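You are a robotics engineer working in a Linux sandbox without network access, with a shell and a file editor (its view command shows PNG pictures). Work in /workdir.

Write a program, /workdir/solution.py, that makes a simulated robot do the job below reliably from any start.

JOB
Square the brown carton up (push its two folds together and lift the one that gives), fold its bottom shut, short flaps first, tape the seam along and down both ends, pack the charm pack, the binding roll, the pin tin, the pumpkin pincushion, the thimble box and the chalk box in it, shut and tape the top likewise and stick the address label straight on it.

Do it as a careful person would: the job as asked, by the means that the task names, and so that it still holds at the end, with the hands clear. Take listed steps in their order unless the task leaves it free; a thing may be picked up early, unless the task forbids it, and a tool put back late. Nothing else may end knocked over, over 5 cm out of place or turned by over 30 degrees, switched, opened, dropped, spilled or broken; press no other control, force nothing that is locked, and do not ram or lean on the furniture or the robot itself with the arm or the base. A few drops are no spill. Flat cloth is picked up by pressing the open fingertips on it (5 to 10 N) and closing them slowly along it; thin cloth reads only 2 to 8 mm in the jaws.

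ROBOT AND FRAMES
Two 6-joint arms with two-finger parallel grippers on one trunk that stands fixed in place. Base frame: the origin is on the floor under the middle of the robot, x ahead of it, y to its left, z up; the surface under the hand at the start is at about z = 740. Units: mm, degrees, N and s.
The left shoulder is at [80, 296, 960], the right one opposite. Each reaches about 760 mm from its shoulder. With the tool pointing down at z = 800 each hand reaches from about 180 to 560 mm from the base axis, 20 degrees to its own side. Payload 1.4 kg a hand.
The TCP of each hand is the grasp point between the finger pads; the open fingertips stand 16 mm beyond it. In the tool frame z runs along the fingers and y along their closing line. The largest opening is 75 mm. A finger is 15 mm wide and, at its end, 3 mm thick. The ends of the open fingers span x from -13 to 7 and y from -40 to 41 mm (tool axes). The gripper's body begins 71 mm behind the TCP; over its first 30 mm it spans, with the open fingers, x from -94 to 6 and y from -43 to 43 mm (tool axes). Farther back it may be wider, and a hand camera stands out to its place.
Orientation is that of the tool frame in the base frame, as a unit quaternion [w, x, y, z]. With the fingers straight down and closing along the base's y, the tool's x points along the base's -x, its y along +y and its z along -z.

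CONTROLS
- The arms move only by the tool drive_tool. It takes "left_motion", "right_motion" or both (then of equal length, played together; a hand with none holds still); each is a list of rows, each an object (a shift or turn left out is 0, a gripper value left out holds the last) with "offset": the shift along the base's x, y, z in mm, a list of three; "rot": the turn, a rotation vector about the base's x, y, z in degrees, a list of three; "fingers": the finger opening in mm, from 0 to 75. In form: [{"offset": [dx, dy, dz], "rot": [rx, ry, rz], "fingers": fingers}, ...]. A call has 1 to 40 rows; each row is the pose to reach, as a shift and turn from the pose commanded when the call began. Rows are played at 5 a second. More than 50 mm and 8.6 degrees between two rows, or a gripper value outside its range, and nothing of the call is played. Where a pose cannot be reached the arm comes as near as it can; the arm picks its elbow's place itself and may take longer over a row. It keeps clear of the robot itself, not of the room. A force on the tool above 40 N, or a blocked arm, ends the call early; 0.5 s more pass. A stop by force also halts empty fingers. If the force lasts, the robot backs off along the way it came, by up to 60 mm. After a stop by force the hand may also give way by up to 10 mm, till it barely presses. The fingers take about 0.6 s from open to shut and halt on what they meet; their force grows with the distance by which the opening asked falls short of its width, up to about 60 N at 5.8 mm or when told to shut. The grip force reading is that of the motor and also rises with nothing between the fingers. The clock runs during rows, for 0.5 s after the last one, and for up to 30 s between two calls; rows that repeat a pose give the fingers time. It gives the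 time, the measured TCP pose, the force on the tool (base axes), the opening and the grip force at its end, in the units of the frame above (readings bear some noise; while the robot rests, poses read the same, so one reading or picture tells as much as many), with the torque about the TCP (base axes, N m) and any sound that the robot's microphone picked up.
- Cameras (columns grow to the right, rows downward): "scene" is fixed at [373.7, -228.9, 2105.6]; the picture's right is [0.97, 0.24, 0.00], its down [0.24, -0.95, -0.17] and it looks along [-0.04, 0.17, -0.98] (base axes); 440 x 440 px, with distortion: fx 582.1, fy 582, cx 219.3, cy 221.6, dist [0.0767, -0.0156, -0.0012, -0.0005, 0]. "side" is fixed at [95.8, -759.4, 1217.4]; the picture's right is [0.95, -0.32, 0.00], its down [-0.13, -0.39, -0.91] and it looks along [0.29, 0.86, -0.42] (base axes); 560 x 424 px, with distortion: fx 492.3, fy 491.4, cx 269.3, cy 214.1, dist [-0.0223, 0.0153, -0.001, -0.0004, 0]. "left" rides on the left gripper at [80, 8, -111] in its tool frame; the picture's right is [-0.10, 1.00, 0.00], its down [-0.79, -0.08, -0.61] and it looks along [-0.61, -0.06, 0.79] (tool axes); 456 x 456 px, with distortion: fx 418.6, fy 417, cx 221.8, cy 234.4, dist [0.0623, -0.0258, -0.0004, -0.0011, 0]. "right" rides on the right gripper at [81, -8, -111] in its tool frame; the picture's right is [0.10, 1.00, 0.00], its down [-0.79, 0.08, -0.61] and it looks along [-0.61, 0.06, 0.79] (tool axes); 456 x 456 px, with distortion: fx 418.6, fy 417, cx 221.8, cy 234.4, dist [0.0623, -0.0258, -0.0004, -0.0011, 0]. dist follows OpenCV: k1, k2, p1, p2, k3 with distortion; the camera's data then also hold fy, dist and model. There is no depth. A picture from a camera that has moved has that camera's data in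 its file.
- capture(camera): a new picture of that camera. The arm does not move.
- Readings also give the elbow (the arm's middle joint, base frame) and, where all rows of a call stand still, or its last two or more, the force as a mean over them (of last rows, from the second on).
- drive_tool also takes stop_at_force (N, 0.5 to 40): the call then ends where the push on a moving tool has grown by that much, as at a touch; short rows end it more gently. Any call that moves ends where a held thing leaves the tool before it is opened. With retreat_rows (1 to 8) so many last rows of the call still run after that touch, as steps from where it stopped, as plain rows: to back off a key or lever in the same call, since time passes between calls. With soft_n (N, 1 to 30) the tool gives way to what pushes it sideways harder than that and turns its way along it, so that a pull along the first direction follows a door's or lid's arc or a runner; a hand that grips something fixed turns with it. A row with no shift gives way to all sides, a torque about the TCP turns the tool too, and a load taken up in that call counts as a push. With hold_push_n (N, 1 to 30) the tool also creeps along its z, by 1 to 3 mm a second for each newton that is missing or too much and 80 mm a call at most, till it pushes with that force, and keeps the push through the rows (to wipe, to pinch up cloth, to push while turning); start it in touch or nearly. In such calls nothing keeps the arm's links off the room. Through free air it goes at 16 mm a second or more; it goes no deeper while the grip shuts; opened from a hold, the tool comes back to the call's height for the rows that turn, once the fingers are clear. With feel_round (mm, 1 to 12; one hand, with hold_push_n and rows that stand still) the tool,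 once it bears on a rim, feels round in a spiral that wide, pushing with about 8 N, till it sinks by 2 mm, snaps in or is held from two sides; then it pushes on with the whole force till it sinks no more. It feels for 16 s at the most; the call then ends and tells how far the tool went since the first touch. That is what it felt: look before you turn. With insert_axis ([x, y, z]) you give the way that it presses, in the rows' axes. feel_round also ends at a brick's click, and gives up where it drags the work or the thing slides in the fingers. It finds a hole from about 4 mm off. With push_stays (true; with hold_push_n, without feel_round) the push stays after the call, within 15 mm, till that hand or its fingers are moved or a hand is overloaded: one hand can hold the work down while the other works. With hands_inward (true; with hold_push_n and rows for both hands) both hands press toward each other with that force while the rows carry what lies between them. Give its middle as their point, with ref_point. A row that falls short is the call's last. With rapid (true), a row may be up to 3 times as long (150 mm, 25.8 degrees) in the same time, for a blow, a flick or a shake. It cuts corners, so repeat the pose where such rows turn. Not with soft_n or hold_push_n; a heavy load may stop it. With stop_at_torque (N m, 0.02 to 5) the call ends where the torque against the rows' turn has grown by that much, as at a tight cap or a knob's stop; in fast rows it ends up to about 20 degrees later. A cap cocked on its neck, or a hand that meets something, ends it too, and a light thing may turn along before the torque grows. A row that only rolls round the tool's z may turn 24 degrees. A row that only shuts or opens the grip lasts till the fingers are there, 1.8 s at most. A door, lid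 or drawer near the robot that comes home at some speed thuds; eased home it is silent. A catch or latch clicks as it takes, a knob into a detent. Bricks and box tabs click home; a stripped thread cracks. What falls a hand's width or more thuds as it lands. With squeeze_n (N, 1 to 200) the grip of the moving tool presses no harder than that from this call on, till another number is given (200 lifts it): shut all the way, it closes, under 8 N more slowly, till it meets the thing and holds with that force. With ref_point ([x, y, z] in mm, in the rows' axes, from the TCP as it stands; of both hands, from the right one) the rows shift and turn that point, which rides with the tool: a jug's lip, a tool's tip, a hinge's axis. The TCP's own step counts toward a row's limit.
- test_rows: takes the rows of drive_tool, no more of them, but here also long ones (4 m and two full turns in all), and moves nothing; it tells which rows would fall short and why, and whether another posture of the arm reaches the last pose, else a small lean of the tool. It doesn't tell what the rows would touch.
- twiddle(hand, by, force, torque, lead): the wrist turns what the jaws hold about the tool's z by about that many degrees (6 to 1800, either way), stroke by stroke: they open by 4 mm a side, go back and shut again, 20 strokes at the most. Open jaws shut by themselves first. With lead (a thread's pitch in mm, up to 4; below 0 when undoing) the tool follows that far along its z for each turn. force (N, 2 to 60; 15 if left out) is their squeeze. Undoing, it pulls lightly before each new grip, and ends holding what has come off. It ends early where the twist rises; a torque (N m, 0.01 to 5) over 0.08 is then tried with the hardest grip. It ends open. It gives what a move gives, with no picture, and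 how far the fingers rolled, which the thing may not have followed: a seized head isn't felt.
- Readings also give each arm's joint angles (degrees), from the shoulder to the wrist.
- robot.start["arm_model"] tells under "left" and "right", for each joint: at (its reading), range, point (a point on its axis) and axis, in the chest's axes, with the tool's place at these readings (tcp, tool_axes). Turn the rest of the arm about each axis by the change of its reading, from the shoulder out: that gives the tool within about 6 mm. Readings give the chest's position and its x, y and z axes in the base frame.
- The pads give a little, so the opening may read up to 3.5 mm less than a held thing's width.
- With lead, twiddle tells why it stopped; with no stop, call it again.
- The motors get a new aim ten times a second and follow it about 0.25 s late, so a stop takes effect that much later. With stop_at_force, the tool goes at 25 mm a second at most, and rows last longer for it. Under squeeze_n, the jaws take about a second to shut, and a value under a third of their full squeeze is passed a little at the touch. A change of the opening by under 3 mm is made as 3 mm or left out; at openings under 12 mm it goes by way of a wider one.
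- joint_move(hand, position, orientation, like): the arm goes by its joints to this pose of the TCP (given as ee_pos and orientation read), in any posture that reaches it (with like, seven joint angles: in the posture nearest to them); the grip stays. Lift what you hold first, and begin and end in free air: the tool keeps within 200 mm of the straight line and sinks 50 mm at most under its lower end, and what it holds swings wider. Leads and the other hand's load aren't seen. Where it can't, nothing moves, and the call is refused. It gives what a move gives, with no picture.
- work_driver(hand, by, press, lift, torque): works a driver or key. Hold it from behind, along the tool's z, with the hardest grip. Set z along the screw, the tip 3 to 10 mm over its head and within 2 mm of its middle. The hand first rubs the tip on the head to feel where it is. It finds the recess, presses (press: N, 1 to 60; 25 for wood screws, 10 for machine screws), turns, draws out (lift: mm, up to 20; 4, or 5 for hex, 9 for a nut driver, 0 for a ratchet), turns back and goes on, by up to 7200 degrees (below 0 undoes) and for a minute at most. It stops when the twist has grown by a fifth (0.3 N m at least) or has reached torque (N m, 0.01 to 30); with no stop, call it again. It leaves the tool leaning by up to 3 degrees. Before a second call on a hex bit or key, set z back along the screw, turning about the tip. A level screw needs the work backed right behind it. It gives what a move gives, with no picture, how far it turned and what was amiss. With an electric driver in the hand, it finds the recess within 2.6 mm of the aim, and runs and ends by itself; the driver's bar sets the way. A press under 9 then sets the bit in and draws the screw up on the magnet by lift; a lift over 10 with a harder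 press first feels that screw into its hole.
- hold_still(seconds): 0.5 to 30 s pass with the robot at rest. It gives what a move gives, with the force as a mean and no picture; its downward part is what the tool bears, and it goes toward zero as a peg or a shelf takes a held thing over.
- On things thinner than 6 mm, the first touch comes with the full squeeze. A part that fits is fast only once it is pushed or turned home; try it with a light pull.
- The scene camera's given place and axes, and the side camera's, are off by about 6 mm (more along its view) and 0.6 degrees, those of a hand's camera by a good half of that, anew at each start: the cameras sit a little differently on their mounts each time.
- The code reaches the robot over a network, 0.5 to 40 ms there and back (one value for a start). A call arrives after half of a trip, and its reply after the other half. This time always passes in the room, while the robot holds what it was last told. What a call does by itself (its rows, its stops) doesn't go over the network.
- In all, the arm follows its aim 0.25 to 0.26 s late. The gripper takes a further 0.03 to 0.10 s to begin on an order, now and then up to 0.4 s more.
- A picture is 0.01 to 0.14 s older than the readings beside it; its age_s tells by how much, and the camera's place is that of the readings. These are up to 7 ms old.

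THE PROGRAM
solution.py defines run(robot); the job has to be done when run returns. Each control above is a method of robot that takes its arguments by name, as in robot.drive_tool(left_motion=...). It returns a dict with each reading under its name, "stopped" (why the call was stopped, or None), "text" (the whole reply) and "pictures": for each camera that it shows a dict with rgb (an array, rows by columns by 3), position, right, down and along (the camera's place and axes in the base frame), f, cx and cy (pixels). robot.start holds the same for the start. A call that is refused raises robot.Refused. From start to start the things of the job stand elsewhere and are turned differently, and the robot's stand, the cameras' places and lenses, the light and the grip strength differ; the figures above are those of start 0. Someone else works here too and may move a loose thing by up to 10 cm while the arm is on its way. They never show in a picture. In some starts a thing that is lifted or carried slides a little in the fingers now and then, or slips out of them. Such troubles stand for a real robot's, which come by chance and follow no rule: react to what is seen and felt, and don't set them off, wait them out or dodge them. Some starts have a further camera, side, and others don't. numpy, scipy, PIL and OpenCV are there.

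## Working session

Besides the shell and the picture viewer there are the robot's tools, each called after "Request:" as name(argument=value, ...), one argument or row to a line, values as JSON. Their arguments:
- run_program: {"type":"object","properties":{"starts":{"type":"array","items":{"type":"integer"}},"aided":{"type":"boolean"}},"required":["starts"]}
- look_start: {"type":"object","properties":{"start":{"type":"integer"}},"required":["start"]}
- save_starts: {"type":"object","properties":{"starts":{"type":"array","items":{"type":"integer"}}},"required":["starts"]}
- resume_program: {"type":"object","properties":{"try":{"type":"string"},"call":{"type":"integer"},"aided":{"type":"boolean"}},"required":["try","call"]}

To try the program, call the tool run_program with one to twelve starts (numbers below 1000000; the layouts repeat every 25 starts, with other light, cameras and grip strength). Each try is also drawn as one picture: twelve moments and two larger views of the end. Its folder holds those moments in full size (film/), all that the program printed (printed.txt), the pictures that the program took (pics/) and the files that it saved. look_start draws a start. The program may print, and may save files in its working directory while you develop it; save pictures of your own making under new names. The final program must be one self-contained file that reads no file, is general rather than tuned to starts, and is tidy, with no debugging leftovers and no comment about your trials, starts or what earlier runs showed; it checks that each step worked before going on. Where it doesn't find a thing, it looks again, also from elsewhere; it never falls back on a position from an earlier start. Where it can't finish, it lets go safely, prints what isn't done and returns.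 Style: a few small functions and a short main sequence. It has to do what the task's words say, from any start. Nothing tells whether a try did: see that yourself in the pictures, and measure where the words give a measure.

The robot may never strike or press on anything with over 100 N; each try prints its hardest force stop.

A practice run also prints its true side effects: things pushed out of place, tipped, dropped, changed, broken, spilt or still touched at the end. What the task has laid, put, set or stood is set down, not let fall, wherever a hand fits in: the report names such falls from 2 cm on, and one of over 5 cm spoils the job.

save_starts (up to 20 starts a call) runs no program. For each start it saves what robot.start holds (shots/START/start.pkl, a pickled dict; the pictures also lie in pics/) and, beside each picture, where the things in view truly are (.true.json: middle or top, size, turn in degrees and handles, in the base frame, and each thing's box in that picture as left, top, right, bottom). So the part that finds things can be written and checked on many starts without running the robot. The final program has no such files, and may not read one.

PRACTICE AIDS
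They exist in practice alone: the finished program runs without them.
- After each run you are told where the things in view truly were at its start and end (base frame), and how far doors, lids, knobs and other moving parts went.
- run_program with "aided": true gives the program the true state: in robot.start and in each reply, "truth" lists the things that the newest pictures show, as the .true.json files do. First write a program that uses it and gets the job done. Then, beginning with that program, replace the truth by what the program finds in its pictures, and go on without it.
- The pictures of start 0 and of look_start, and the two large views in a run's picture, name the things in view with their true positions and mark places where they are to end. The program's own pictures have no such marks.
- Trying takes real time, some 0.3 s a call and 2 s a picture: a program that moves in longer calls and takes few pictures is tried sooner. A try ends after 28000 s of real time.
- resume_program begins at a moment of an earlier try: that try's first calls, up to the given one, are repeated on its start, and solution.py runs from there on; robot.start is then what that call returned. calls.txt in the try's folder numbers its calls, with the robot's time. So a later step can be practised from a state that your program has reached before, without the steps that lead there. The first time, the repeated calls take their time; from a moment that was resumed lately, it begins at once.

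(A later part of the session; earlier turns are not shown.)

View /workdir/v/sc_a.png

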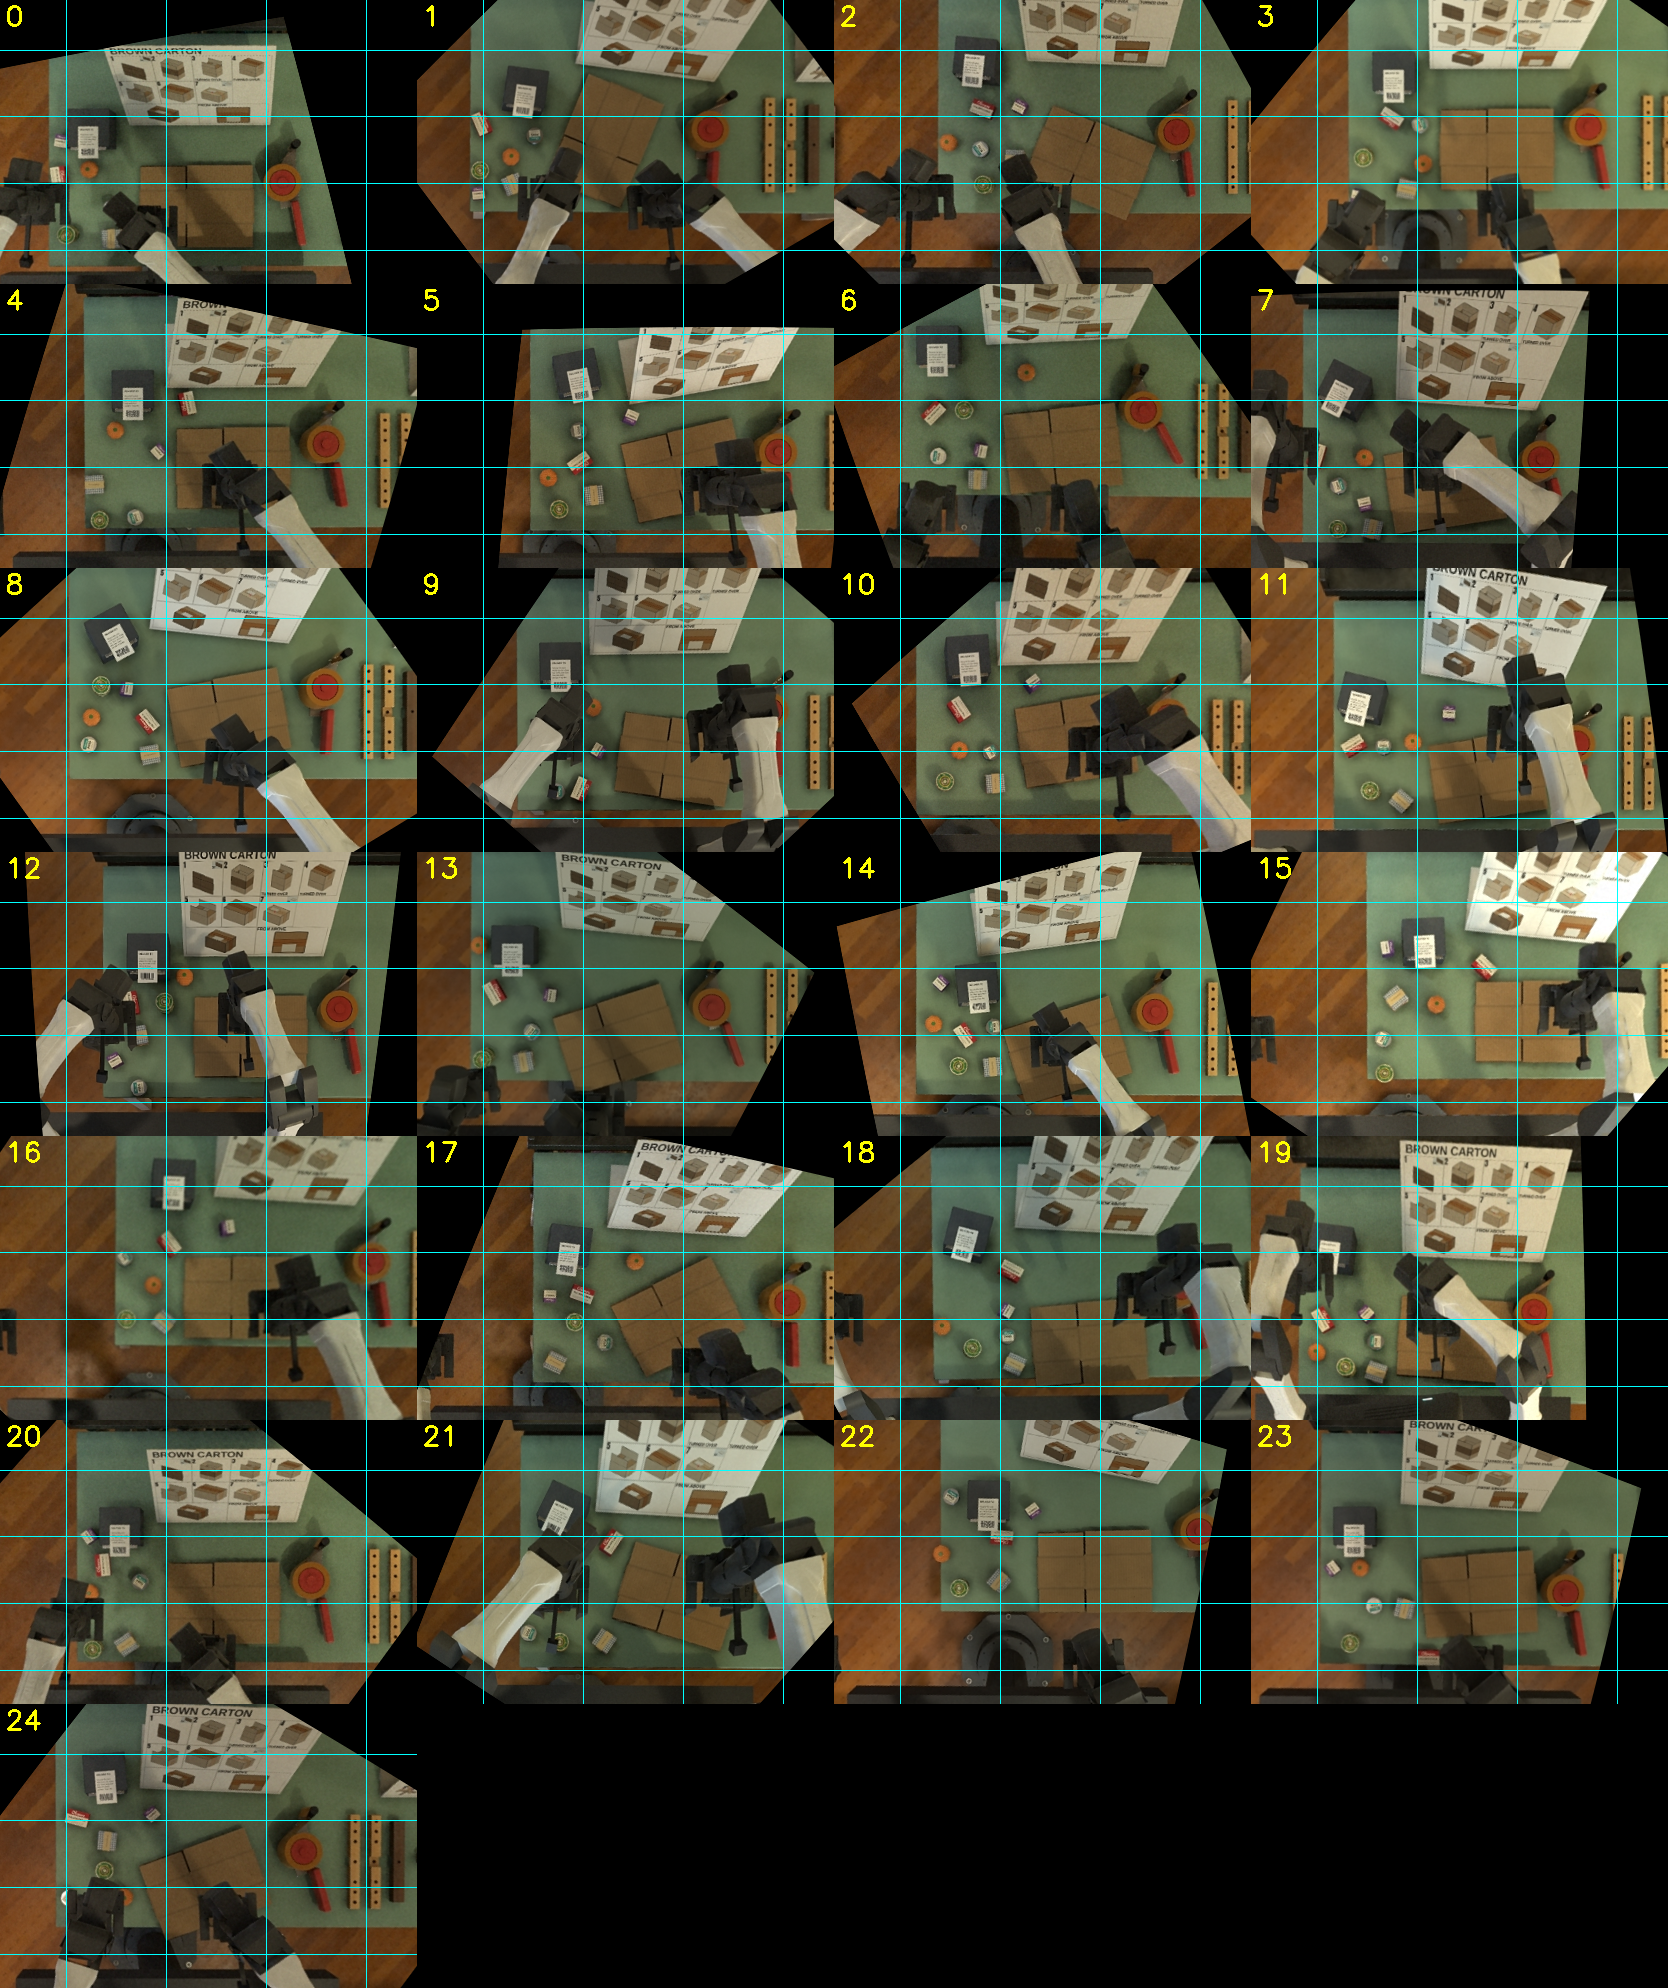

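```bash
cd /workdir && python3 -c "
import pickle,numpy as np
from scipy.spatial.transform import Rotation as Ro
np.set_printoptions(precision=2,suppress=True,linewidth=150)
for s in [0,1,5]:
  d=pickle.load(open(f'shots/{s}/start.pkl','rb'))
  print(d['chest position'],d['chest axes'])
  for h in ['left','right']:
    m=d['arm_model'][h]; P=np.array(m['point']);A=np.array(m['axis']);t=np.array(m['tcp']);T=np.array(m['tool_axes'])
    q=np.array([0,0,0,90,0,90,0.])
    for i in range(7):
        if i==2: continue
        R=Ro.from_rotvec(A[i]/np.linalg.norm(A[i])*np.radians(q[i]-m['at'][i])).as_matrix()
        P[i+1:]=(P[i+1:]-P[i])@R.T+P[i];A[i+1:]=A[i+1:]@R.T;t=R@(t-P[i])+P[i];T=T@R.T
    print(s,h,'tcp',t,T.ravel())
    if s==0: print(np.hstack([P,A]))
"; python3 -c "
import pickle
for s in range(25):
  d=pickle.load(open(f'/workdir/shots/{s}/start.pkl','rb'))
  p=d['pictures']
  print(s,d['chest position'],'side',p['side']['position'],p['side']['f'],'scene f',p['scene']['f'],'hand f',p['left']['f'],p['right']['f'],p['left']['rgb'].shape)
"
```

```text
[-0.0, -0.0, 960.1] [[1.0, -0.0002, 0.0], [0.0002, 1.0, 0.0], [0.0, 0.0, 1.0]]
0 left tcp [565.27 300.08 280.11] [ 0.  0. -1. -0.  1.  0.  1.  0.  0.]
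[[ 60.   300.   -40.9    0.     0.    -1.  ]
 [ 79.96 299.97  -0.    -0.     1.     0.  ]
 [ 79.96 299.97  -0.     0.     0.     0.  ]
 [ 80.   300.01 263.99  -0.     1.    -0.  ]
 [324.95 299.94 324.02  -0.     1.     0.  ]
 [398.97 300.03 363.53  -0.    -0.     1.  ]
 [434.25 300.06 324.08  -1.    -0.    -0.  ]]
0 right tcp [ 565.3  -299.94  280.06] [ 0.  0. -1. -0.  1.  0.  1.  0.  0.]
[[  60.   -300.    -40.9     0.      0.      1.  ]
 [  80.04 -299.95    0.     -0.      1.      0.  ]
 [  80.04 -299.95    0.      0.      0.      0.  ]
 [  80.01 -299.92  263.95   -0.      1.     -0.  ]
 [ 324.99 -300.    324.05   -0.      1.     -0.  ]
 [ 399.01 -299.95  363.53    0.     -0.     -1.  ]
 [ 434.3  -299.95  324.04    1.      0.      0.  ]]
[0.0, 0.1, 960.1] [[1.0, -0.0002, 0.0], [0.0002, 1.0, 0.0], [0.0, 0.0, 1.0]]
1 left tcp [565.28 300.   279.9 ] [-0.  0. -1.  0.  1.  0.  1. -0. -0.]
1 right tcp [ 565.17 -300.09  279.97] [-0. -0. -1.  0.  1. -0.  1. -0. -0.]
[0.2, 0.0, 959.8] [[1.0, -0.0002, 0.0], [0.0002, 1.0, 0.0], [0.0, 0.0, 1.0]]
5 left tcp [565.32 300.   279.93] [-0. -0. -1. -0.  1.  0.  1.  0. -0.]
5 right tcp [ 565.25 -299.98  279.98] [ 0. -0. -1.  0.  1. -0.  1. -0.  0.]
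0 [-0.0, -0.0, 960.1] side [  95.8 -759.4 1217.4] 492.3 scene f 582.1 hand f 418.6 418.6 (456, 456, 3)
1 [0.0, 0.1, 960.1] side [   1.5 -734.2 1084.8] 544.6 scene f 573.7 hand f 418.6 418.6 (456, 456, 3)
2 [0.0, -0.0, 959.9] side [ 208.3  651.  1119.8] 562.3 scene f 344.4 hand f 418.6 418.6 (456, 456, 3)
3 [-0.1, 0.0, 960.0] side [ -62.8 -808.1 1129.2] 477.2 scene f 342.2 hand f 418.6 418.6 (456, 456, 3)
4 [-0.1, 0.1, 960.0] side [ 114.  -804.8 1224.3] 535.4 scene f 441.0 hand f 418.6 418.6 (456, 456, 3)
5 [0.2, 0.0, 959.8] side [  32.9 -922.6 1199.7] 539.1 scene f 541.3 hand f 418.6 418.6 (456, 456, 3)
6 [-0.0, 0.1, 960.0] side [ -147.  -1462.4  1482.1] 562.3 scene f 405.8 hand f 418.6 418.6 (456, 456, 3)
7 [0.1, -0.1, 959.9] side [   7.5  820.3 1164.2] 520.2 scene f 415.9 hand f 418.6 418.6 (456, 456, 3)
8 [-0.1, 0.1, 959.9] side [   84.8 -1094.8  1284.4] 562.3 scene f 406.0 hand f 418.6 418.6 (456, 456, 3)
9 [0.1, 0.1, 960.1] side [  23.9 -884.6 1119.9] 562.3 scene f 582.1 hand f 418.6 418.6 (456, 456, 3)
10 [0.0, -0.0, 959.9] side [ -56.4 -792.  1136.8] 470.2 scene f 504.9 hand f 418.6 418.6 (456, 456, 3)
11 [-0.0, -0.1, 959.8] side [  45.1 -859.8 1059.4] 468.4 scene f 324.6 hand f 418.6 418.6 (456, 456, 3)
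12 [0.0, 0.1, 960.0] side [ -33.2 -858.  1058.1] 562.3 scene f 582.1 hand f 418.6 418.6 (456, 456, 3)
13 [0.0, -0.1, 960.0] side [  -61.9 -1064.6  1265.1] 562.3 scene f 342.4 hand f 418.6 418.6 (456, 456, 3)
14 [-0.1, -0.0, 960.0] side [  127.2 -1579.6  1282.6] 562.3 scene f 582.1 hand f 418.6 418.6 (456, 456, 3)
15 [-0.1, 0.2, 960.1] side [ -78.8 -786.8 1303.3] 478.6 scene f 405.1 hand f 418.6 418.6 (456, 456, 3)
16 [-0.0, -0.2, 960.2] side [ -170.6 -1101.8  1447.4] 562.3 scene f 342.4 hand f 418.6 418.6 (456, 456, 3)
17 [-0.1, -0.0, 959.9] side [  22.2 -891.3 1189.5] 442.9 scene f 394.7 hand f 418.6 418.6 (456, 456, 3)
18 [-0.2, -0.0, 960.0] side [  -61.9 -1198.7  1294.1] 562.3 scene f 359.8 hand f 418.6 418.6 (456, 456, 3)
19 [0.0, 0.0, 959.9] side [   39.2 -1189.1  1135.7] 562.3 scene f 581.7 hand f 418.6 418.6 (456, 456, 3)
20 [0.0, -0.0, 960.0] side [ 177.9  812.  1196.8] 516.5 scene f 491.2 hand f 418.6 418.6 (456, 456, 3)
21 [-0.0, -0.1, 960.1] side [  80.7  642.7 1166.7] 525.6 scene f 416.3 hand f 418.6 418.6 (456, 456, 3)
22 [-0.2, 0.0, 960.2] side [ -113.5 -1114.4  1129.3] 562.3 scene f 389.6 hand f 418.6 418.6 (456, 456, 3)
23 [-0.1, -0.0, 960.1] side [  -64.4 -1051.9  1263.2] 562.3 scene f 344.4 hand f 418.6 418.6 (456, 456, 3)
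24 [0.1, 0.1, 959.9] side [ 176.7 -777.2 1103.9] 503.6 scene f 359.7 hand f 418.6 418.6 (456, 456, 3)
```

```bash
cd /workdir && mkdir -p src && cat > src/base.py <<'E'
import math

import cv2
import numpy as np
from scipy.spatial.transform import Rotation

TABLE = 740.0
X, Y, Z = np.eye(3)
SIDE = {"left": 1.0, "right": -1.0}
LIMITS = np.array([[-148, 173], [-88, 118], [2, 175], [-88, 88], [2, 178], [-118, 118]], float)


def vec(*a):
    return np.array(a, float)


def unit(v):
    return np.asarray(v, float) / np.linalg.norm(v)


def turn(axis, deg):
    return Rotation.from_rotvec(unit(axis) * math.radians(deg)).as_matrix()


def rotvec(R):
    return np.degrees(Rotation.from_matrix(R).as_rotvec())


def rotmat(v):
    return Rotation.from_rotvec(np.radians(v)).as_matrix()


def tool(along, camera_side):
    """Tool axes with the fingers along one direction and the camera toward another."""
    z = unit(along)
    x = unit(camera_side - z * np.dot(camera_side, z))
    return np.column_stack([x, np.cross(z, x), z])


DOWN = tool(-Z, -X)


def joints(hand, p, R):
    """Joint angles for a pose, and by how many degrees they keep inside their ranges."""
    s = SIDE[hand]
    w = p - 166.3 * R[:, 2] - 44.0 * R[:, 0] - vec(60, 300 * s, 960)
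    az = math.atan2(w[1], w[0])
    c, n = math.cos(az), math.sin(az)
    A = np.array([[c, n, 0], [-n, c, 0], [0, 0, 1]]) @ R
    yaw = math.asin(max(-1.0, min(1.0, A[1, 2])))
    pitch = math.atan2(-A[2, 2], A[0, 2])
    roll = math.atan2(A[1, 0], A[1, 1])
    r = math.hypot(w[0], w[1]) - 20 - 74 * math.cos(pitch)
    h = w[2] + 74 * math.sin(pitch)
    d = math.hypot(r, h)
    over = max(0.0, d - 516.0)
    d = min(max(d, 20.0), 516.0)
    shoulder = math.atan2(r, h) - math.acos((264 ** 2 + d * d - 252.24 ** 2) / (528 * d))
    elbow = math.pi - math.acos((264 ** 2 + 252.24 ** 2 - d * d) / (528 * 252.24)) + 0.24017
    q = np.degrees([-s * az, shoulder, elbow, pitch + math.pi / 2 - shoulder - elbow,
                    math.pi / 2 + s * yaw, -s * roll])
    return q, min(np.min(q - LIMITS[:, 0]), np.min(LIMITS[:, 1] - q), q[2] - 18 - over)
E
cat > src/dev0.py <<'E'

import pickle
class Rig:
    def __init__(s, robot):
        s.robot = robot; s.take(robot.start)
        s.cmd = {h: s.pose(h) for h in SIDE}
        s.log = []
    def take(s, r):
        s.r = r; return r
    def pose(s, h):
        w, x, y, z = s.r[h + "_orientation"]
        return np.array(s.r[h + "_ee_pos"], float), Rotation.from_quat([x, y, z, w]).as_matrix()
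    def go(s, speed=40, **kw):
        goals = {h: kw.pop(h) for h in SIDE if h in kw}
        n = 1
        for h, g in goals.items():
            p0, R0 = s.cmd[h]
            n = max(n, math.ceil(np.linalg.norm(g[0] - p0) / speed), math.ceil(np.linalg.norm(rotvec(g[1] @ R0.T)) / 8))
            print('  ik', h, np.round(joints(h, g[0], g[1])[0]), round(joints(h, g[0], g[1])[1]))
        for h, g in goals.items():
            p0, R0 = s.cmd[h]
            rows = [dict(offset=list((g[0] - p0) * k / n), rot=list(rotvec(g[1] @ R0.T) * k / n)) for k in range(1, n + 1)]
            if len(g) > 2: rows[0]['fingers'] = g[2]
            kw[h + "_motion"] = rows
            s.cmd[h] = g[:2]
        s.take(s.robot.drive_tool(**kw))
        for h in goals:
            p, R = s.pose(h)
            print(h, 'err', np.round(p - s.cmd[h][0], 1), np.round(rotvec(R @ s.cmd[h][1].T), 1), 'F', s.r[h + '_wrist_force'], s.r[h + '_joint angles'], s.r['stopped'])
        s.log.append(s.r)
        return s.r
    def snap(s, c):
        r = s.robot.capture(camera=c); s.log.append(r); return r
    def save(s):
        pickle.dump(s.log, open('log.pkl', 'wb'))
CAM = {"left": (vec(80, 8, -111), vec(-.61, -.06, .79)), "right": (vec(81, -8, -111), vec(-.61, .06, .79))}
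def view(h, target, R, dist):
    return target - R @ (CAM[h][0] + CAM[h][1] * dist), R
E
cat > /tmp/e.py <<'E'

def run(robot):
    g = Rig(robot)
    r = g.go(left=(vec(380,205,900),DOWN), right=(vec(330,-380,930),DOWN))
    print(r['text']); print(list(r), list(r['pictures']))
    r = g.snap('right'); print(r['text']); print(list(r))
    g.snap('left'); g.snap('scene')
    g.go(left=(vec(440,205,850),turn(Y,-60)@DOWN), right=(vec(500,-400,860),DOWN))
    g.snap('right'); g.snap('left'); g.snap('side')
    g.go(left=(vec(440,205,790),turn(Y,-85)@DOWN), right=(vec(470,-370,870),turn(Z,80)@DOWN))
    g.snap('right'); g.snap('left'); g.snap('side')
    g.go(left=(vec(380,205,900),DOWN), right=(vec(470,-440,870),turn(Z,-80)@DOWN))
    g.snap('right'); g.snap('side')
    g.go(right=(vec(400,-200,950),DOWN))
    for y in (-60,-230):
      for x,z in ((600,850),(650,930)):
        g.go(right=(vec(x,y,z),turn(Y,-25)@DOWN))
        g.snap('right')
    r = robot.test_rows(right_motion=[dict(offset=[500,0,0])]); print(r)
    g.save()
E
cat src/base.py src/dev0.py /tmp/e.py > solution.py; python3 -c "
from solution import *
d=pickle.load(open('shots/0/start.pkl','rb'))
class R: start=d
g=Rig(R)
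for h in SIDE: print(joints(h,*g.pose(h)),d[h+'_joint angles'])
"
```

```text
(array([ 10.92457068,   6.4236197 , 103.25448387,  69.78496748,
        89.63681766,  10.92627242]), np.float64(18.21503252384221)) [10.9, 6.5, 0.0, 103.2, 69.8, 89.6, 11.0]
(array([47.83418759, 24.75082621, 80.24390821, 75.90709113, 90.20050749,
       47.60658279]), np.float64(12.092908866425773)) [47.9, 24.8, 0.0, 80.2, 75.8, 90.3, 47.7]
```

```bash
cd /workdir && sed -i 's/left=(vec(440,205,850),turn(Y,-60)@DOWN)/left=(vec(450,205,880),tool(vec(1,.2,-1),Y))/; s/left=(vec(440,205,790),turn(Y,-85)@DOWN)/left=(vec(430,225,825),tool(vec(1,.1,-.15),Y))/; s/((600,850),(650,930))/((540,850),(580,930))/; s/turn(Y,-25)@DOWN/turn(Y,-20)@DOWN/' /tmp/e.py && cat src/base.py src/dev0.py /tmp/e.py > solution.py
```

```text
(no output)
```

Request:
run_program(
  starts=[0],
  aided=true,
)

```text
start 0: the program ran to its end; ended at 22 s after 25 calls; force stops 0; side effects: none; picture: runs/003_start0/film.png
truly, at the start (base frame, mm): brown carton middle [348.0, -25.0, 742.0], turned -90.0 degrees; charm pack middle [253.0, 155.0, 752.0], turned -90.0 degrees; brown carton inside top [303.0, -25.0, 813.0], turned -90.0 degrees; binding roll middle [266.0, 282.0, 759.0], turned 173.0 degrees; pin tin middle [343.0, 155.0, 750.0], turned -90.0 degrees; pumpkin pincushion middle [458.0, 222.0, 756.0], turned -61.0 degrees; thimble box middle [541.0, 300.0, 756.0], turned -100.0 degrees; chalk box middle [433.0, 312.0, 750.0], turned -172.0 degrees; address label middle [531.0, 205.0, 815.0], turned -90.0 degrees; brown carton left bottom flap middle [266.0, 5.0, 748.0], turned to 0.0 degrees (shut 90.0, open 0.0); brown carton front bottom flap middle [262.0, -25.0, 742.0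], turned to 0.0 degrees (shut 90.0, open 0.0); brown carton left wall middle [348.0, 5.0, 748.0], turned to 2.0 degrees (shut 90.0, open 0.0); brown carton back bottom flap middle [262.0, -165.0, 751.0], turned to 0.0 degrees (shut 90.0, open 0.0); brown carton left top flap middle [430.0, 5.0, 748.0], turned to 0.0 degrees (shut 90.0, open 0.0); brown carton back wall middle [348.0, -165.0, 751.0], turned to 178.0 degrees (shut 90.0, open 0.0); brown carton front top flap middle [434.0, -25.0, 742.0], turned to 0.0 degrees (shut 90.0, open 0.0)
truly, at the end (base frame, mm): charm pack middle [253.0, 155.0, 752.0], turned -90.0 degrees; brown carton inside top [303.0, -25.0, 813.0], turned -90.0 degrees; binding roll middle [266.0, 282.0, 759.0], turned 173.0 degrees; pin tin middle [343.0, 155.0, 750.0], turned -90.0 degrees; pumpkin pincushion middle [458.0, 222.0, 756.0], turned -61.0 degrees; thimble box middle [541.0, 300.0, 756.0], turned -100.0 degrees; chalk box middle [433.0, 312.0, 750.0], turned -172.0 degrees; address label middle [531.0, 205.0, 815.0], turned -90.0 degrees; carton leaflet middle [687.0, -105.0, 873.0], turned -90.0 degrees; brown carton back top flap middle [434.0, -165.0, 751.0], turned to 0.0 degrees (shut 90.0, open 0.0); red tape gun middle [382.0, -363.0, 769.0], turned 10.0 degrees; label feeder middle [569.0, 205.0, 777.0], turned -90.0 degrees; brown carton right wall middle [348.0, -195.0, 744.0], turned to 2.0 degrees (shut 90.0, open 0.0); brown carton back wall middle [348.0, -165.0, 751.0], turned to 178.0 degrees (shut 90.0, open 0.0); brown carton left wall middle [348.0, 5.0, 748.0], turned to 2.0 degrees (shut 90.0, open 0.0); brown carton left top flap middle [430.0, 5.0, 748.0], turned to 0.0 degrees (shut 90.0, open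 0.0)
truly, parts that move: brown carton left bottom flap turns from 90 (shut) to 0 (open) degrees: 0 at the start, 0 to 0 on the way, 0 at the end; brown carton front bottom flap turns from 90 (shut) to 0 (open) degrees: 0 at the start, 0 to 0 on the way, 0 at the end; brown carton left wall turns from 90 (shut) to 0 (open) degrees: 2 at the start, 2 to 2 on the way, 2 at the end; brown carton back bottom flap turns from 90 (shut) to 0 (open) degrees: 0 at the start, 0 to 0 on the way, 0 at the end; brown carton left top flap turns from 90 (shut) to 0 (open) degrees: 0 at the start, 0 to 0 on the way, 0 at the end; brown carton back wall turns from 90 (shut) to 0 (open) degrees: 178 at the start, 178 to 178 on the way, 178 at the end; brown carton front top flap turns from 90 (shut) to 0 (open) degrees: 0 at the start, 0 to 0 on the way, 0 at the end; brown carton right wall turns from 90 (shut) to 0 (open) degrees: 2 at the start, 2 to 2 on the way, 2 at the end
0], 'yaw': -90.0, 'tilt': 0, 'foot_top_z': [740.0, 764.0]}, {'name': 'brown carton inside', 'top': [303.0, -25.0, 813.0], 'size': [188.0, 128.0], 'yaw': -90.0}, {'name': 'binding roll', 'centre': [266.0, 282.0, 759.0], 'size': [52.0, 51.0, 38.0], 'yaw': 173.0, 'tilt': 0, 'foot_top_z': [740.0, 778.0]}, {'name': 'pin tin', 'centre': [343.0, 155.0, 750.0], 'size': [50.0, 48.0, 21.0], 'yaw': -90.0, 'tilt': 0, 'foot_top_z': [740.0, 761.0]}, {'name': 'pumpkin pincushion', 'centre': [458.0, 222.0, 756.0], 'size': [51.0, 50.0, 32.0], 'yaw': -61.0, 'tilt': 0, 'foot_top_z': [740.0, 772.0]}, {'name': 'thimble box', 'centre': [541.0, 300.0, 756.0], 'size': [36.0, 36.0, 32.0], 'yaw': -100.0, 'tilt': 0, 'foot_top_z': [740.0, 772.0]}, {'name': 'chalk box', 'centre': [433.0, 312.0, 750.0], 'size': [66.0, 42.0, 20.0], 'yaw':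 -172.0, 'tilt': 0, 'foot_top_z': [740.0, 760.0]}, {'name': 'address label', 'centre': [531.0, 205.0, 815.0], 'size': [56.0, 90.0, 0.0], 'yaw': -90.0, 'tilt': 0, 'foot_top_z': [814.0, 816.0]}, {'name': 'carton leaflet', 'centre': [687.0, -105.0, 873.0], 'size': [420.0, 193.0, 265.0], 'yaw': -90.0, 'tilt': 0, 'foot_top_z': [740.0, 1005.0]}, {'name': 'brown carton back top flap', 'centre': [434.0, -165.0, 751.0], 'handles': [[462.0, -165.0, 751.0]], 'moves': 'turns', 'axis': [0.0, 1.0, 0.0], 'pivot': [399.0, -165.0, 751.0], 'now': 0.0, 'shut_open': [90.0, 0.0]}, {'name': 'red tape gun', 'centre': [382.0, -363.0, 769.0], 'size': [307.0, 125.0, 58.0], 'yaw': 10.0, 'tilt': 0, 'foot_top_z': [740.0, 798.0], 'handles': [[293.0, -396.0, 769.0]]}, {'name': 'label feeder', 'centre': [569.0, 205.0, 777.0], 'size': [120.0, 118.0, 75.0], 'yaw': -90.0, 'tilt': 0, 'foot_top_z': [740.0, 815.0]}, {'name': 'brown carton right wall', 'centre': [348.0, -195.0, 744.0], 'moves': 'turns', 'axis': [-1.0, 0.0, 0.0], 'pivot': [348.0, -125.0, 743.0], 'now': 2.0, 'shut_open': [90.0, 0.0]}, {'name': 'brown carton back wall', 'centre': [348.0, -165.0, 751.0], 'moves': 'turns', 'axis': [-1.0, 0.0, 0.0], 'pivot': [348.0, -265.0, 749.0], 'now': 178.0, 'shut_open': [90.0, 0.0]}, {'name': 'brown carton left wall', 'centre': [348.0, 5.0, 748.0], 'moves': 'turns', 'axis': [-1.0, 0.0, 0.0], 'pivot': [348.0, -65.0, 749.0], 'now': 2.0, 'shut_open': [90.0, 0.0]}, {'name': 'brown carton left top flap', 'centre': [430.0, 5.0, 748.0], 'handles': [[458.0, 5.0, 748.0]], 'moves': 'turns', 'axis': [0.0, 1.0, -0.03], 'pivot': [395.0, 5.0, 748.0], 'now': 0.0, 'shut_open': [90.0, 0.0]}], 'pictures': {}}
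```

```bash
cd /workdir; ls runs/003_start0 runs/003_start0/*/; cut -c1-400 runs/003_start0/printed.txt; head -5 runs/003_start0/calls.txt | cut -c1-300
cat > mont.py <<'E'
import sys,cv2,numpy as np
# mont.py out cols scale files...
out,cols,sc=sys.argv[1],int(sys.argv[2]),float(sys.argv[3]); fs=sys.argv[4:]
ims=[cv2.imread(f) for f in fs]
H=max(i.shape[0] for i in ims);W=max(i.shape[1] for i in ims)
o=[]
for i,f in zip(ims,fs):
    c=np.zeros((H,W,3),np.uint8);c[:i.shape[0],:i.shape[1]]=i
    c=cv2.resize(c,None,fx=sc,fy=sc,interpolation=cv2.INTER_CUBIC if sc>1 else cv2.INTER_AREA)
    p=f.split('/'); cv2.putText(c,(p[1].split('_')[-1]+' ' if p[0]=='runs' else '')+p[-1][:-4],(3,14),0,.45,(0,255,255),1);o.append(c)
while len(o)%cols:o.append(o[0]*0)
cv2.imwrite(out,np.vstack([np.hstack(o[i:i+cols]) for i in range(0,len(o),cols)]))
E
python3 mont.py v/a.png 4 1 runs/003_start0/pics/0[0-9][0-9]_{right,left}.png
```

```text
runs/003_start0:
calls.txt
film
film.png
log.pkl
pics
printed.txt
solution.py

runs/003_start0/film/:
00_0s.png
01_0s.png
02_3s.png
03_3s.png
04_8s.png
05_8s.png
06_16s.png
07_16s.png
08_22s.png
09_22s.png
10_22s.png
11_22s.png

runs/003_start0/pics/:
000_left.json
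000_left.png
000_right.json
000_right.png
000_scene.json
000_scene.png
000_side.json
000_side.png
002_right.json
002_right.png
003_left.json
003_left.png
004_scene.json
004_scene.png
006_right.json
006_right.png
007_left.json
007_left.png
008_side.json
008_side.png
011_right.json
011_right.png
012_left.json
012_left.png
013_side.json
013_side.png
015_right.json
015_right.png
016_side.json
016_side.png
020_right.json
020_right.png
022_right.json
022_right.png
024_right.json
024_right.png
027_right.json
027_right.png
  ik left [15. 25. 92. 63. 90. 15.] 25
  ik right [-14.  12. 102.  65.  90. -14.] 23
left err [-1.   0.8  0. ] [-0.2 -0.1  0. ] F [-2.8, 1.2, -0.4] [14.5, 24.5, 0.0, 93.0, 62.4, 89.9, 14.4] None
right err [-1.7 -1.5  1.1] [-0.6  0.3 -0.3] F [0.2, 0.1, -1.1] [-14.3, 12.1, 0.0, 102.3, 65.7, 90.6, -14.0] None
t: 2.6
left_ee_pos: [379.0, 205.8, 900.0]
left_orientation: [0.001, 0.0, 1.0, -0.002]
left_wrist_force: [-2.8, 1.2, -0.4]
left_wrist_torque: [-0.01, 0.02, -0.01]
left_gripper_width: 75.1
left_grip_force: 0.1
left_joint angles: [14.5, 24.5, 0.0, 93.0, 62.4, 89.9, 14.4]
left_elbow: [185.0, 268.0, 1200.0]
right_ee_pos: [328.3, -381.5, 931.1]
right_orientation: [-0.003, 0.003, 1.0, -0.005]
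right_wrist_force: [0.2, 0.1, -1.1]
right_wrist_torque: [-0.02, 0.01, -0.05]
right_gripper_width: 75.1
right_grip_force: 0.0
right_joint angles: [-14.3, 12.1, 0.0, 102.3, 65.7, 90.6, -14.0]
right_elbow: [132.8, -319.1, 1217.9]
left joints allow a turn about the tool's z of: [140.0, -100.0]
right joints allow a turn about the tool's z of: [140.0, -100.0]
chest position: [-0.0, -0.0, 960.1]
chest axes: [[1.0, 0.0, 0.0], [0.0, 1.0, 0.0], [0.0, 0.0, 1.0]]
['stopped', 'text', 't', 'left_ee_pos', 'left_orientation', 'left_wrist_force', 'left_wrist_torque', 'left_gripper_width', 'left_grip_force', 'left_joint angles', 'left_elbow', 'right_ee_pos', 'right_orientation', 'right_wrist_force', 'right_wrist_torque', 'right_gripper_width', 'right_grip_force', 'right_joint angles', 'right_elbow', "left joints allow a turn about the tool's z of", "right joints
taken
['stopped', 'text', 'taken', 'truth', 'pictures']
  ik left [ 30.  14. 130.  -2. 118. -66.] 45
  ik right [-12.  57.  47.  76.  90. -12.] 12
left err [-0.8  0.9 -1.9] [0.4 0.2 0.5] F [0.4, -0.3, 0.6] [30.4, 14.9, 0.0, 129.9, -1.5, 118.8, -65.7] None
right err [ 1.  -1.9  3.7] [-0.3 -0.3  0. ] F [-6.2, 1.1, -1.3] [-11.8, 57.0, 0.0, 46.7, 75.8, 90.3, -11.8] None
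  ik left [  33.   56.  152. -107.  128.  -84.] -19
  ik right [ -4.  36.  83.  62.  90. -84.] 26
left err [ 4.3 -3.7 10.5] [-0.1  6.5  0.7] F [-0.4, -0.1, 0.4] [32.7, 42.9, 0.0, 152.9, -86.8, 127.6, -79.6] None
right err [ 2.5 -4.2 -3.3] [ 0.2  0.1 -7.7] F [0.5, 0.7, -0.5] [-4.4, 38.1, 0.0, 79.5, 62.6, 89.8, -76.7] None
  ik left [15. 25. 92. 63. 90. 15.] 25
  ik right [-24.  45.  67.  68.  90.  56.] 20
left err [ 3.  -4.4  9.6] [-6.2  0.5 -1. ] F [-0.4, 0.0, -1.4] [12.6, 24.5, 0.0, 91.0, 63.6, 83.9, 11.7] None
right err [ 1.4 -1.5 -2.9] [ 0.1  0.2 -7.2] F [-5.0, 2.3, -1.1] [-24.1, 44.6, 0.0, 68.4, 67.2, 90.0, 63.2] None
  ik right [15. 28. 76. 76. 90. 15.] 12
right err [ 1.5 -2.9 -4.1] [ 0.   0.2 -7.5] F [4.2, 1.1, 1.2] [13.4, 28.1, 0.0, 77.2, 74.9, 89.9, 20.8] None
  ik right [27. 60. 44. 58. 99. 26.] 26
right err [ 2.1 -1.8  2.3] [ 2.8 -0.3 -6.5] F [5.6, 3.7, -0.5] [26.5, 58.1, 0.0, 47.0, 56.4, 98.5, 32.1] None
  ik right [25. 66. 17. 79. 98. 24.] -42
right err [-28.4  -2.3 -60. ] [ 1.8  1.5 -6.7] F [2.6, 0.5, -1.2] [26.0, 71.4, 0.0, 16.8, 75.3, 98.5, 31.7] None
  ik right [ 9. 43. 75. 42. 93.  8.] 46
right err [-18.8  -3.9 -44.2] [ 2.7 -1.6 -7. ] F [-1.8, -0.9, 0.6] [7.8, 40.9, 0.0, 89.9, 27.8, 92.8, 14.7] None
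  ik right [ 8. 57. 32. 72. 93.  7.] 14
right err [-22.6  -2.6 -47. ] [ 2.5 -0.4 -6.8] F [-6.1, -1.0, -2.0] [7.4, 45.2, 0.0, 63.7, 50.8, 92.6, 14.1] None
{'stopped': None, 'text': "right hand would fall short: row 1 (row 1: the arm can't take that pose from this posture; short by 448.0 mm and 0.0 degrees; no clear posture reaches the last pose from here)", 'right hand would fall short': "row 1 (row 1: the arm can't take that pose from this posture; short by 448.0 mm and 0.0 degrees; no clear posture reaches the last pose from here)", 'truth': [{'na
1 2.6 s drive_tool
2 2.6 s capture
3 2.6 s capture
4 2.6 s capture
5 5.6 s drive_tool
```

View /workdir/v/a.png

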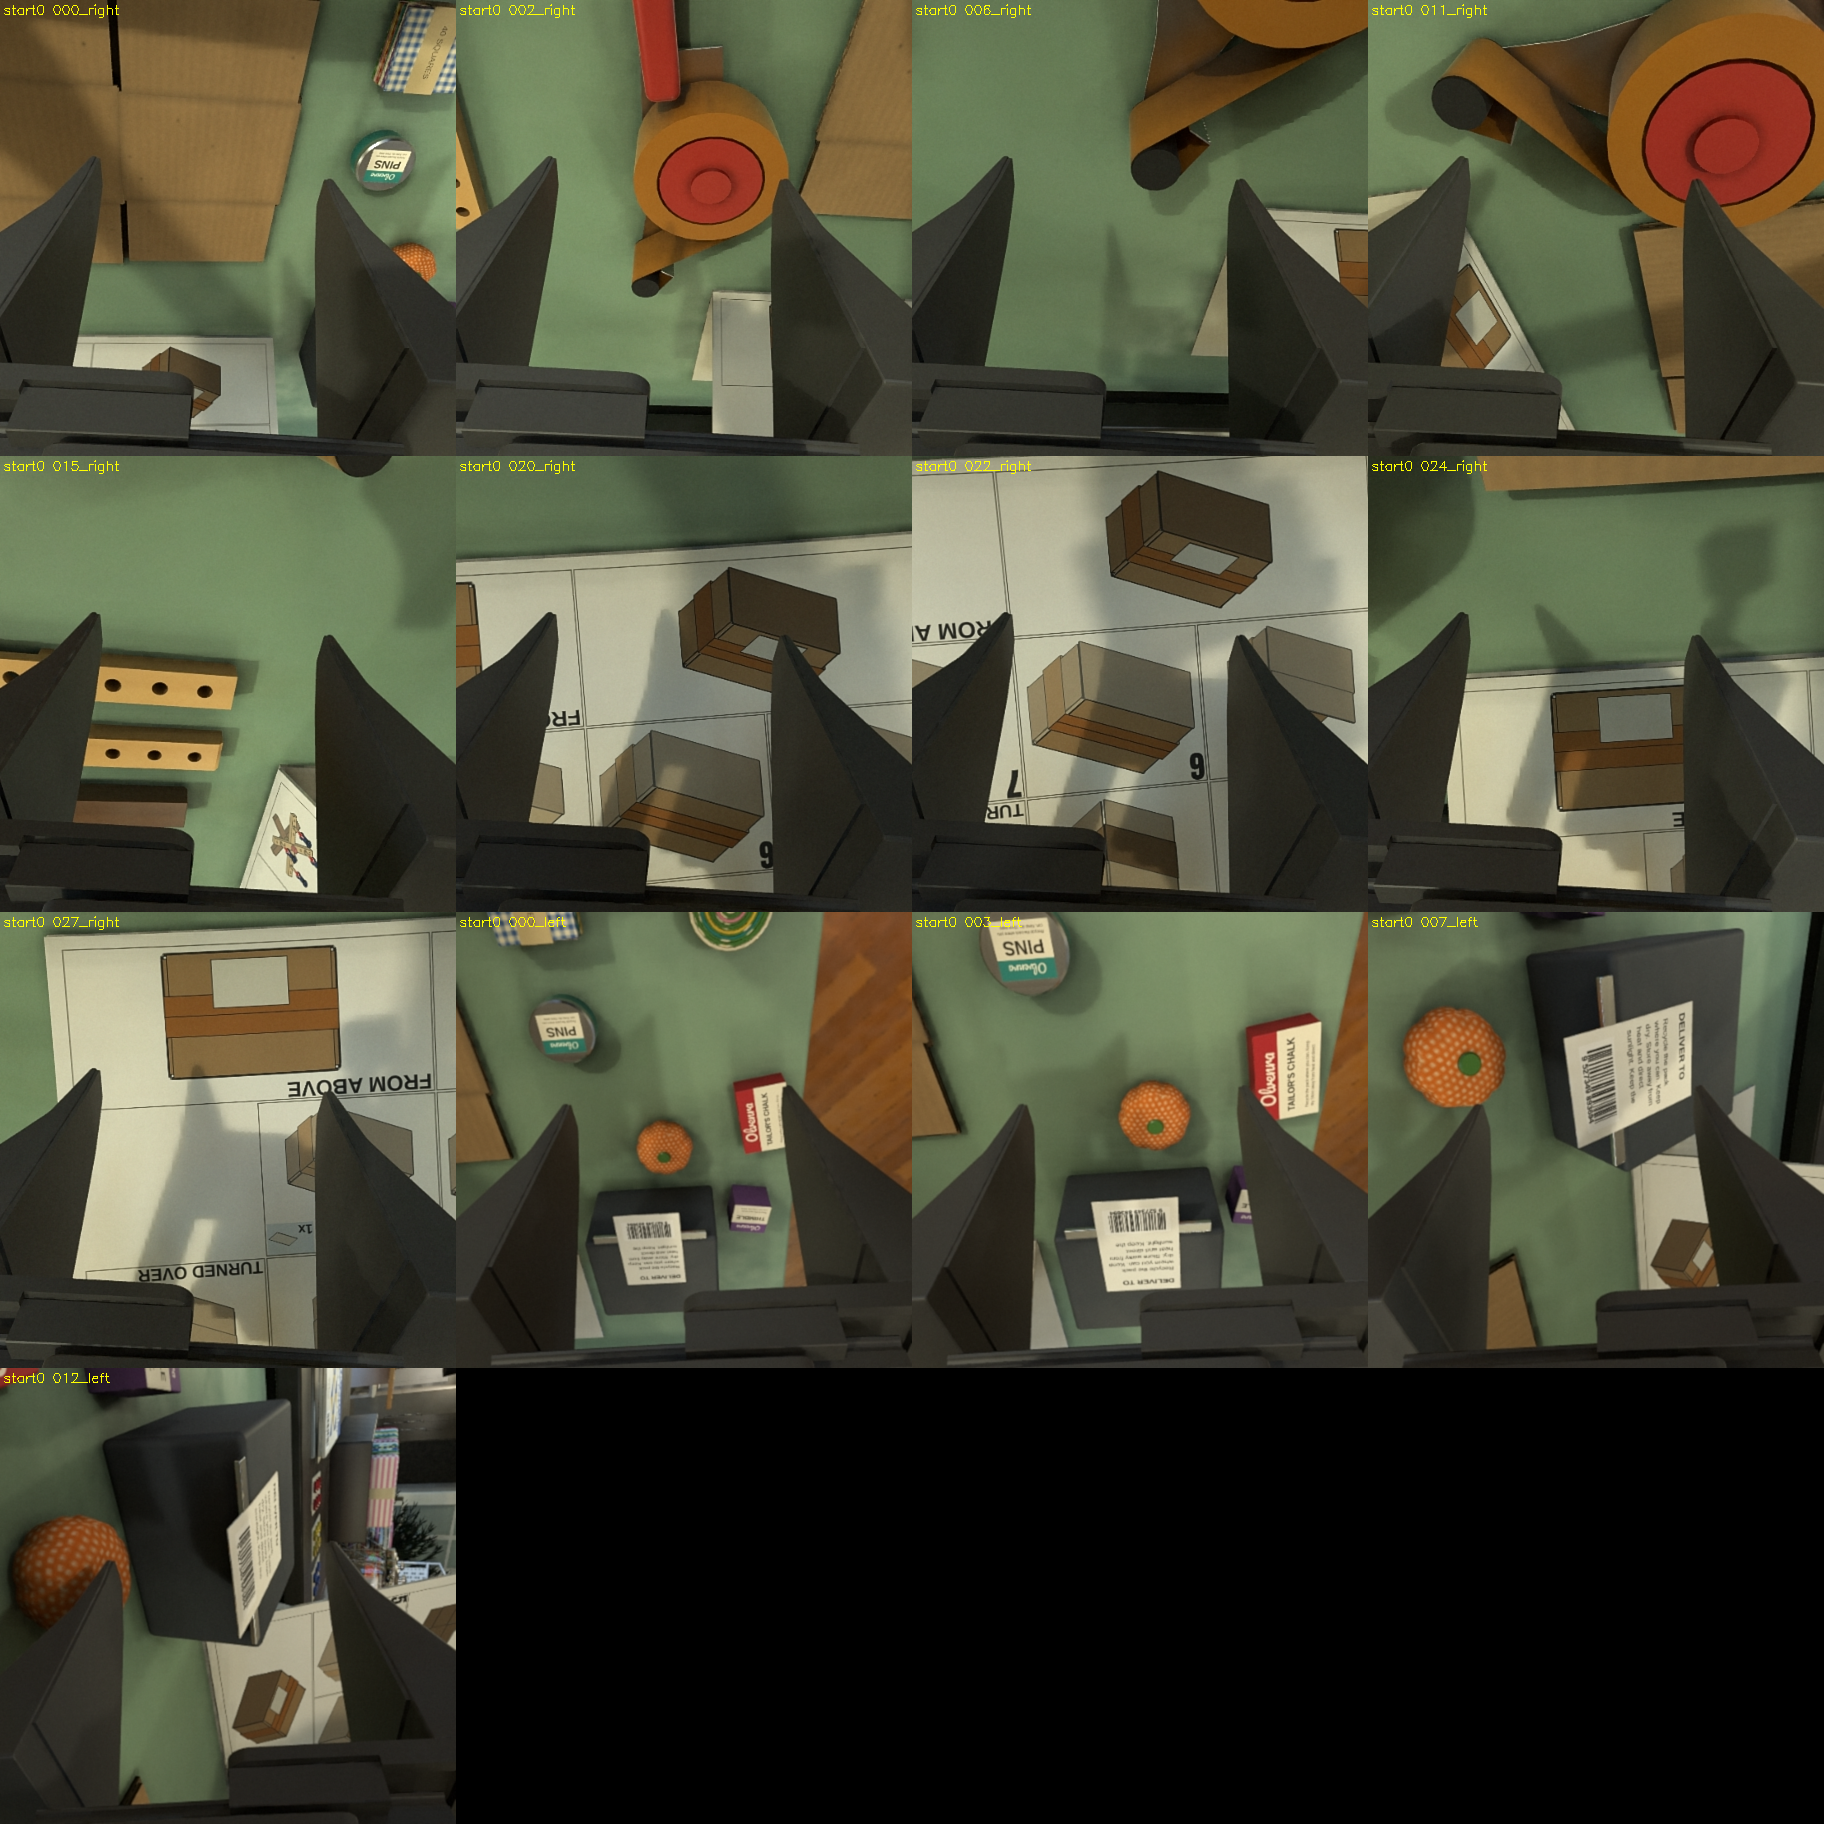

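```bash
cd /workdir && python3 -c "
import cv2,numpy as np
R='runs/003_start0/pics/'
a=cv2.imread(R+'006_right.png')[0:220,170:390]; b=cv2.imread(R+'011_right.png')[0:220,40:260]
c=cv2.imread(R+'013_side.png')[204:424,320:540]; d=cv2.imread(R+'002_right.png')[0:310,110:420]
cv2.imwrite('v/a.png',np.vstack([np.hstack([cv2.resize(i,(700,700),interpolation=cv2.INTER_CUBIC) for i in r]) for r in ((a,b),(c,d))]))
import pickle
L=pickle.load(open('runs/003_start0/log.pkl','rb'))
for t in L[1]['truth']: print(t['name'],t.get('box'))
print({k:v for k,v in L[1]['pictures']['right'].items() if k!='rgb'})
"; cat runs/003_start0/pics/002_right.json
```

```text
brown carton None
charm pack None
brown carton inside None
binding roll None
pin tin None
pumpkin pincushion None
thimble box None
chalk box None
address label None
red tape gun None
label feeder None
swift arm None
brown carton left wall None
brown carton left top flap None
brown carton right wall None
brown carton right bottom flap None
{'position': array([ 248.5, -387.4, 1042.9]), 'right': array([-0.0913,  0.9958, -0.0085]), 'down': array([0.791 , 0.0777, 0.6069]), 'along': array([ 0.605 ,  0.0488, -0.7948]), 'f': 418.6, 'cx': 221.8, 'cy': 234.4, 'fy': 417.0, 'dist': array([ 0.0623, -0.0258, -0.0004, -0.0011,  0.    ]), 'model': 'radial', 'age_s': 0.045}
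{"position": [248.5, -387.4, 1042.9], "right": [-0.0913, 0.9958, -0.0085], "down": [0.791, 0.0777, 0.6069], "along": [0.605, 0.0488, -0.7948], "f": 418.6, "cx": 221.8, "cy": 234.4, "fy": 417.0, "dist": [0.0623, -0.0258, -0.0004, -0.0011, 0], "model": "radial", "age_s": 0.045}
```

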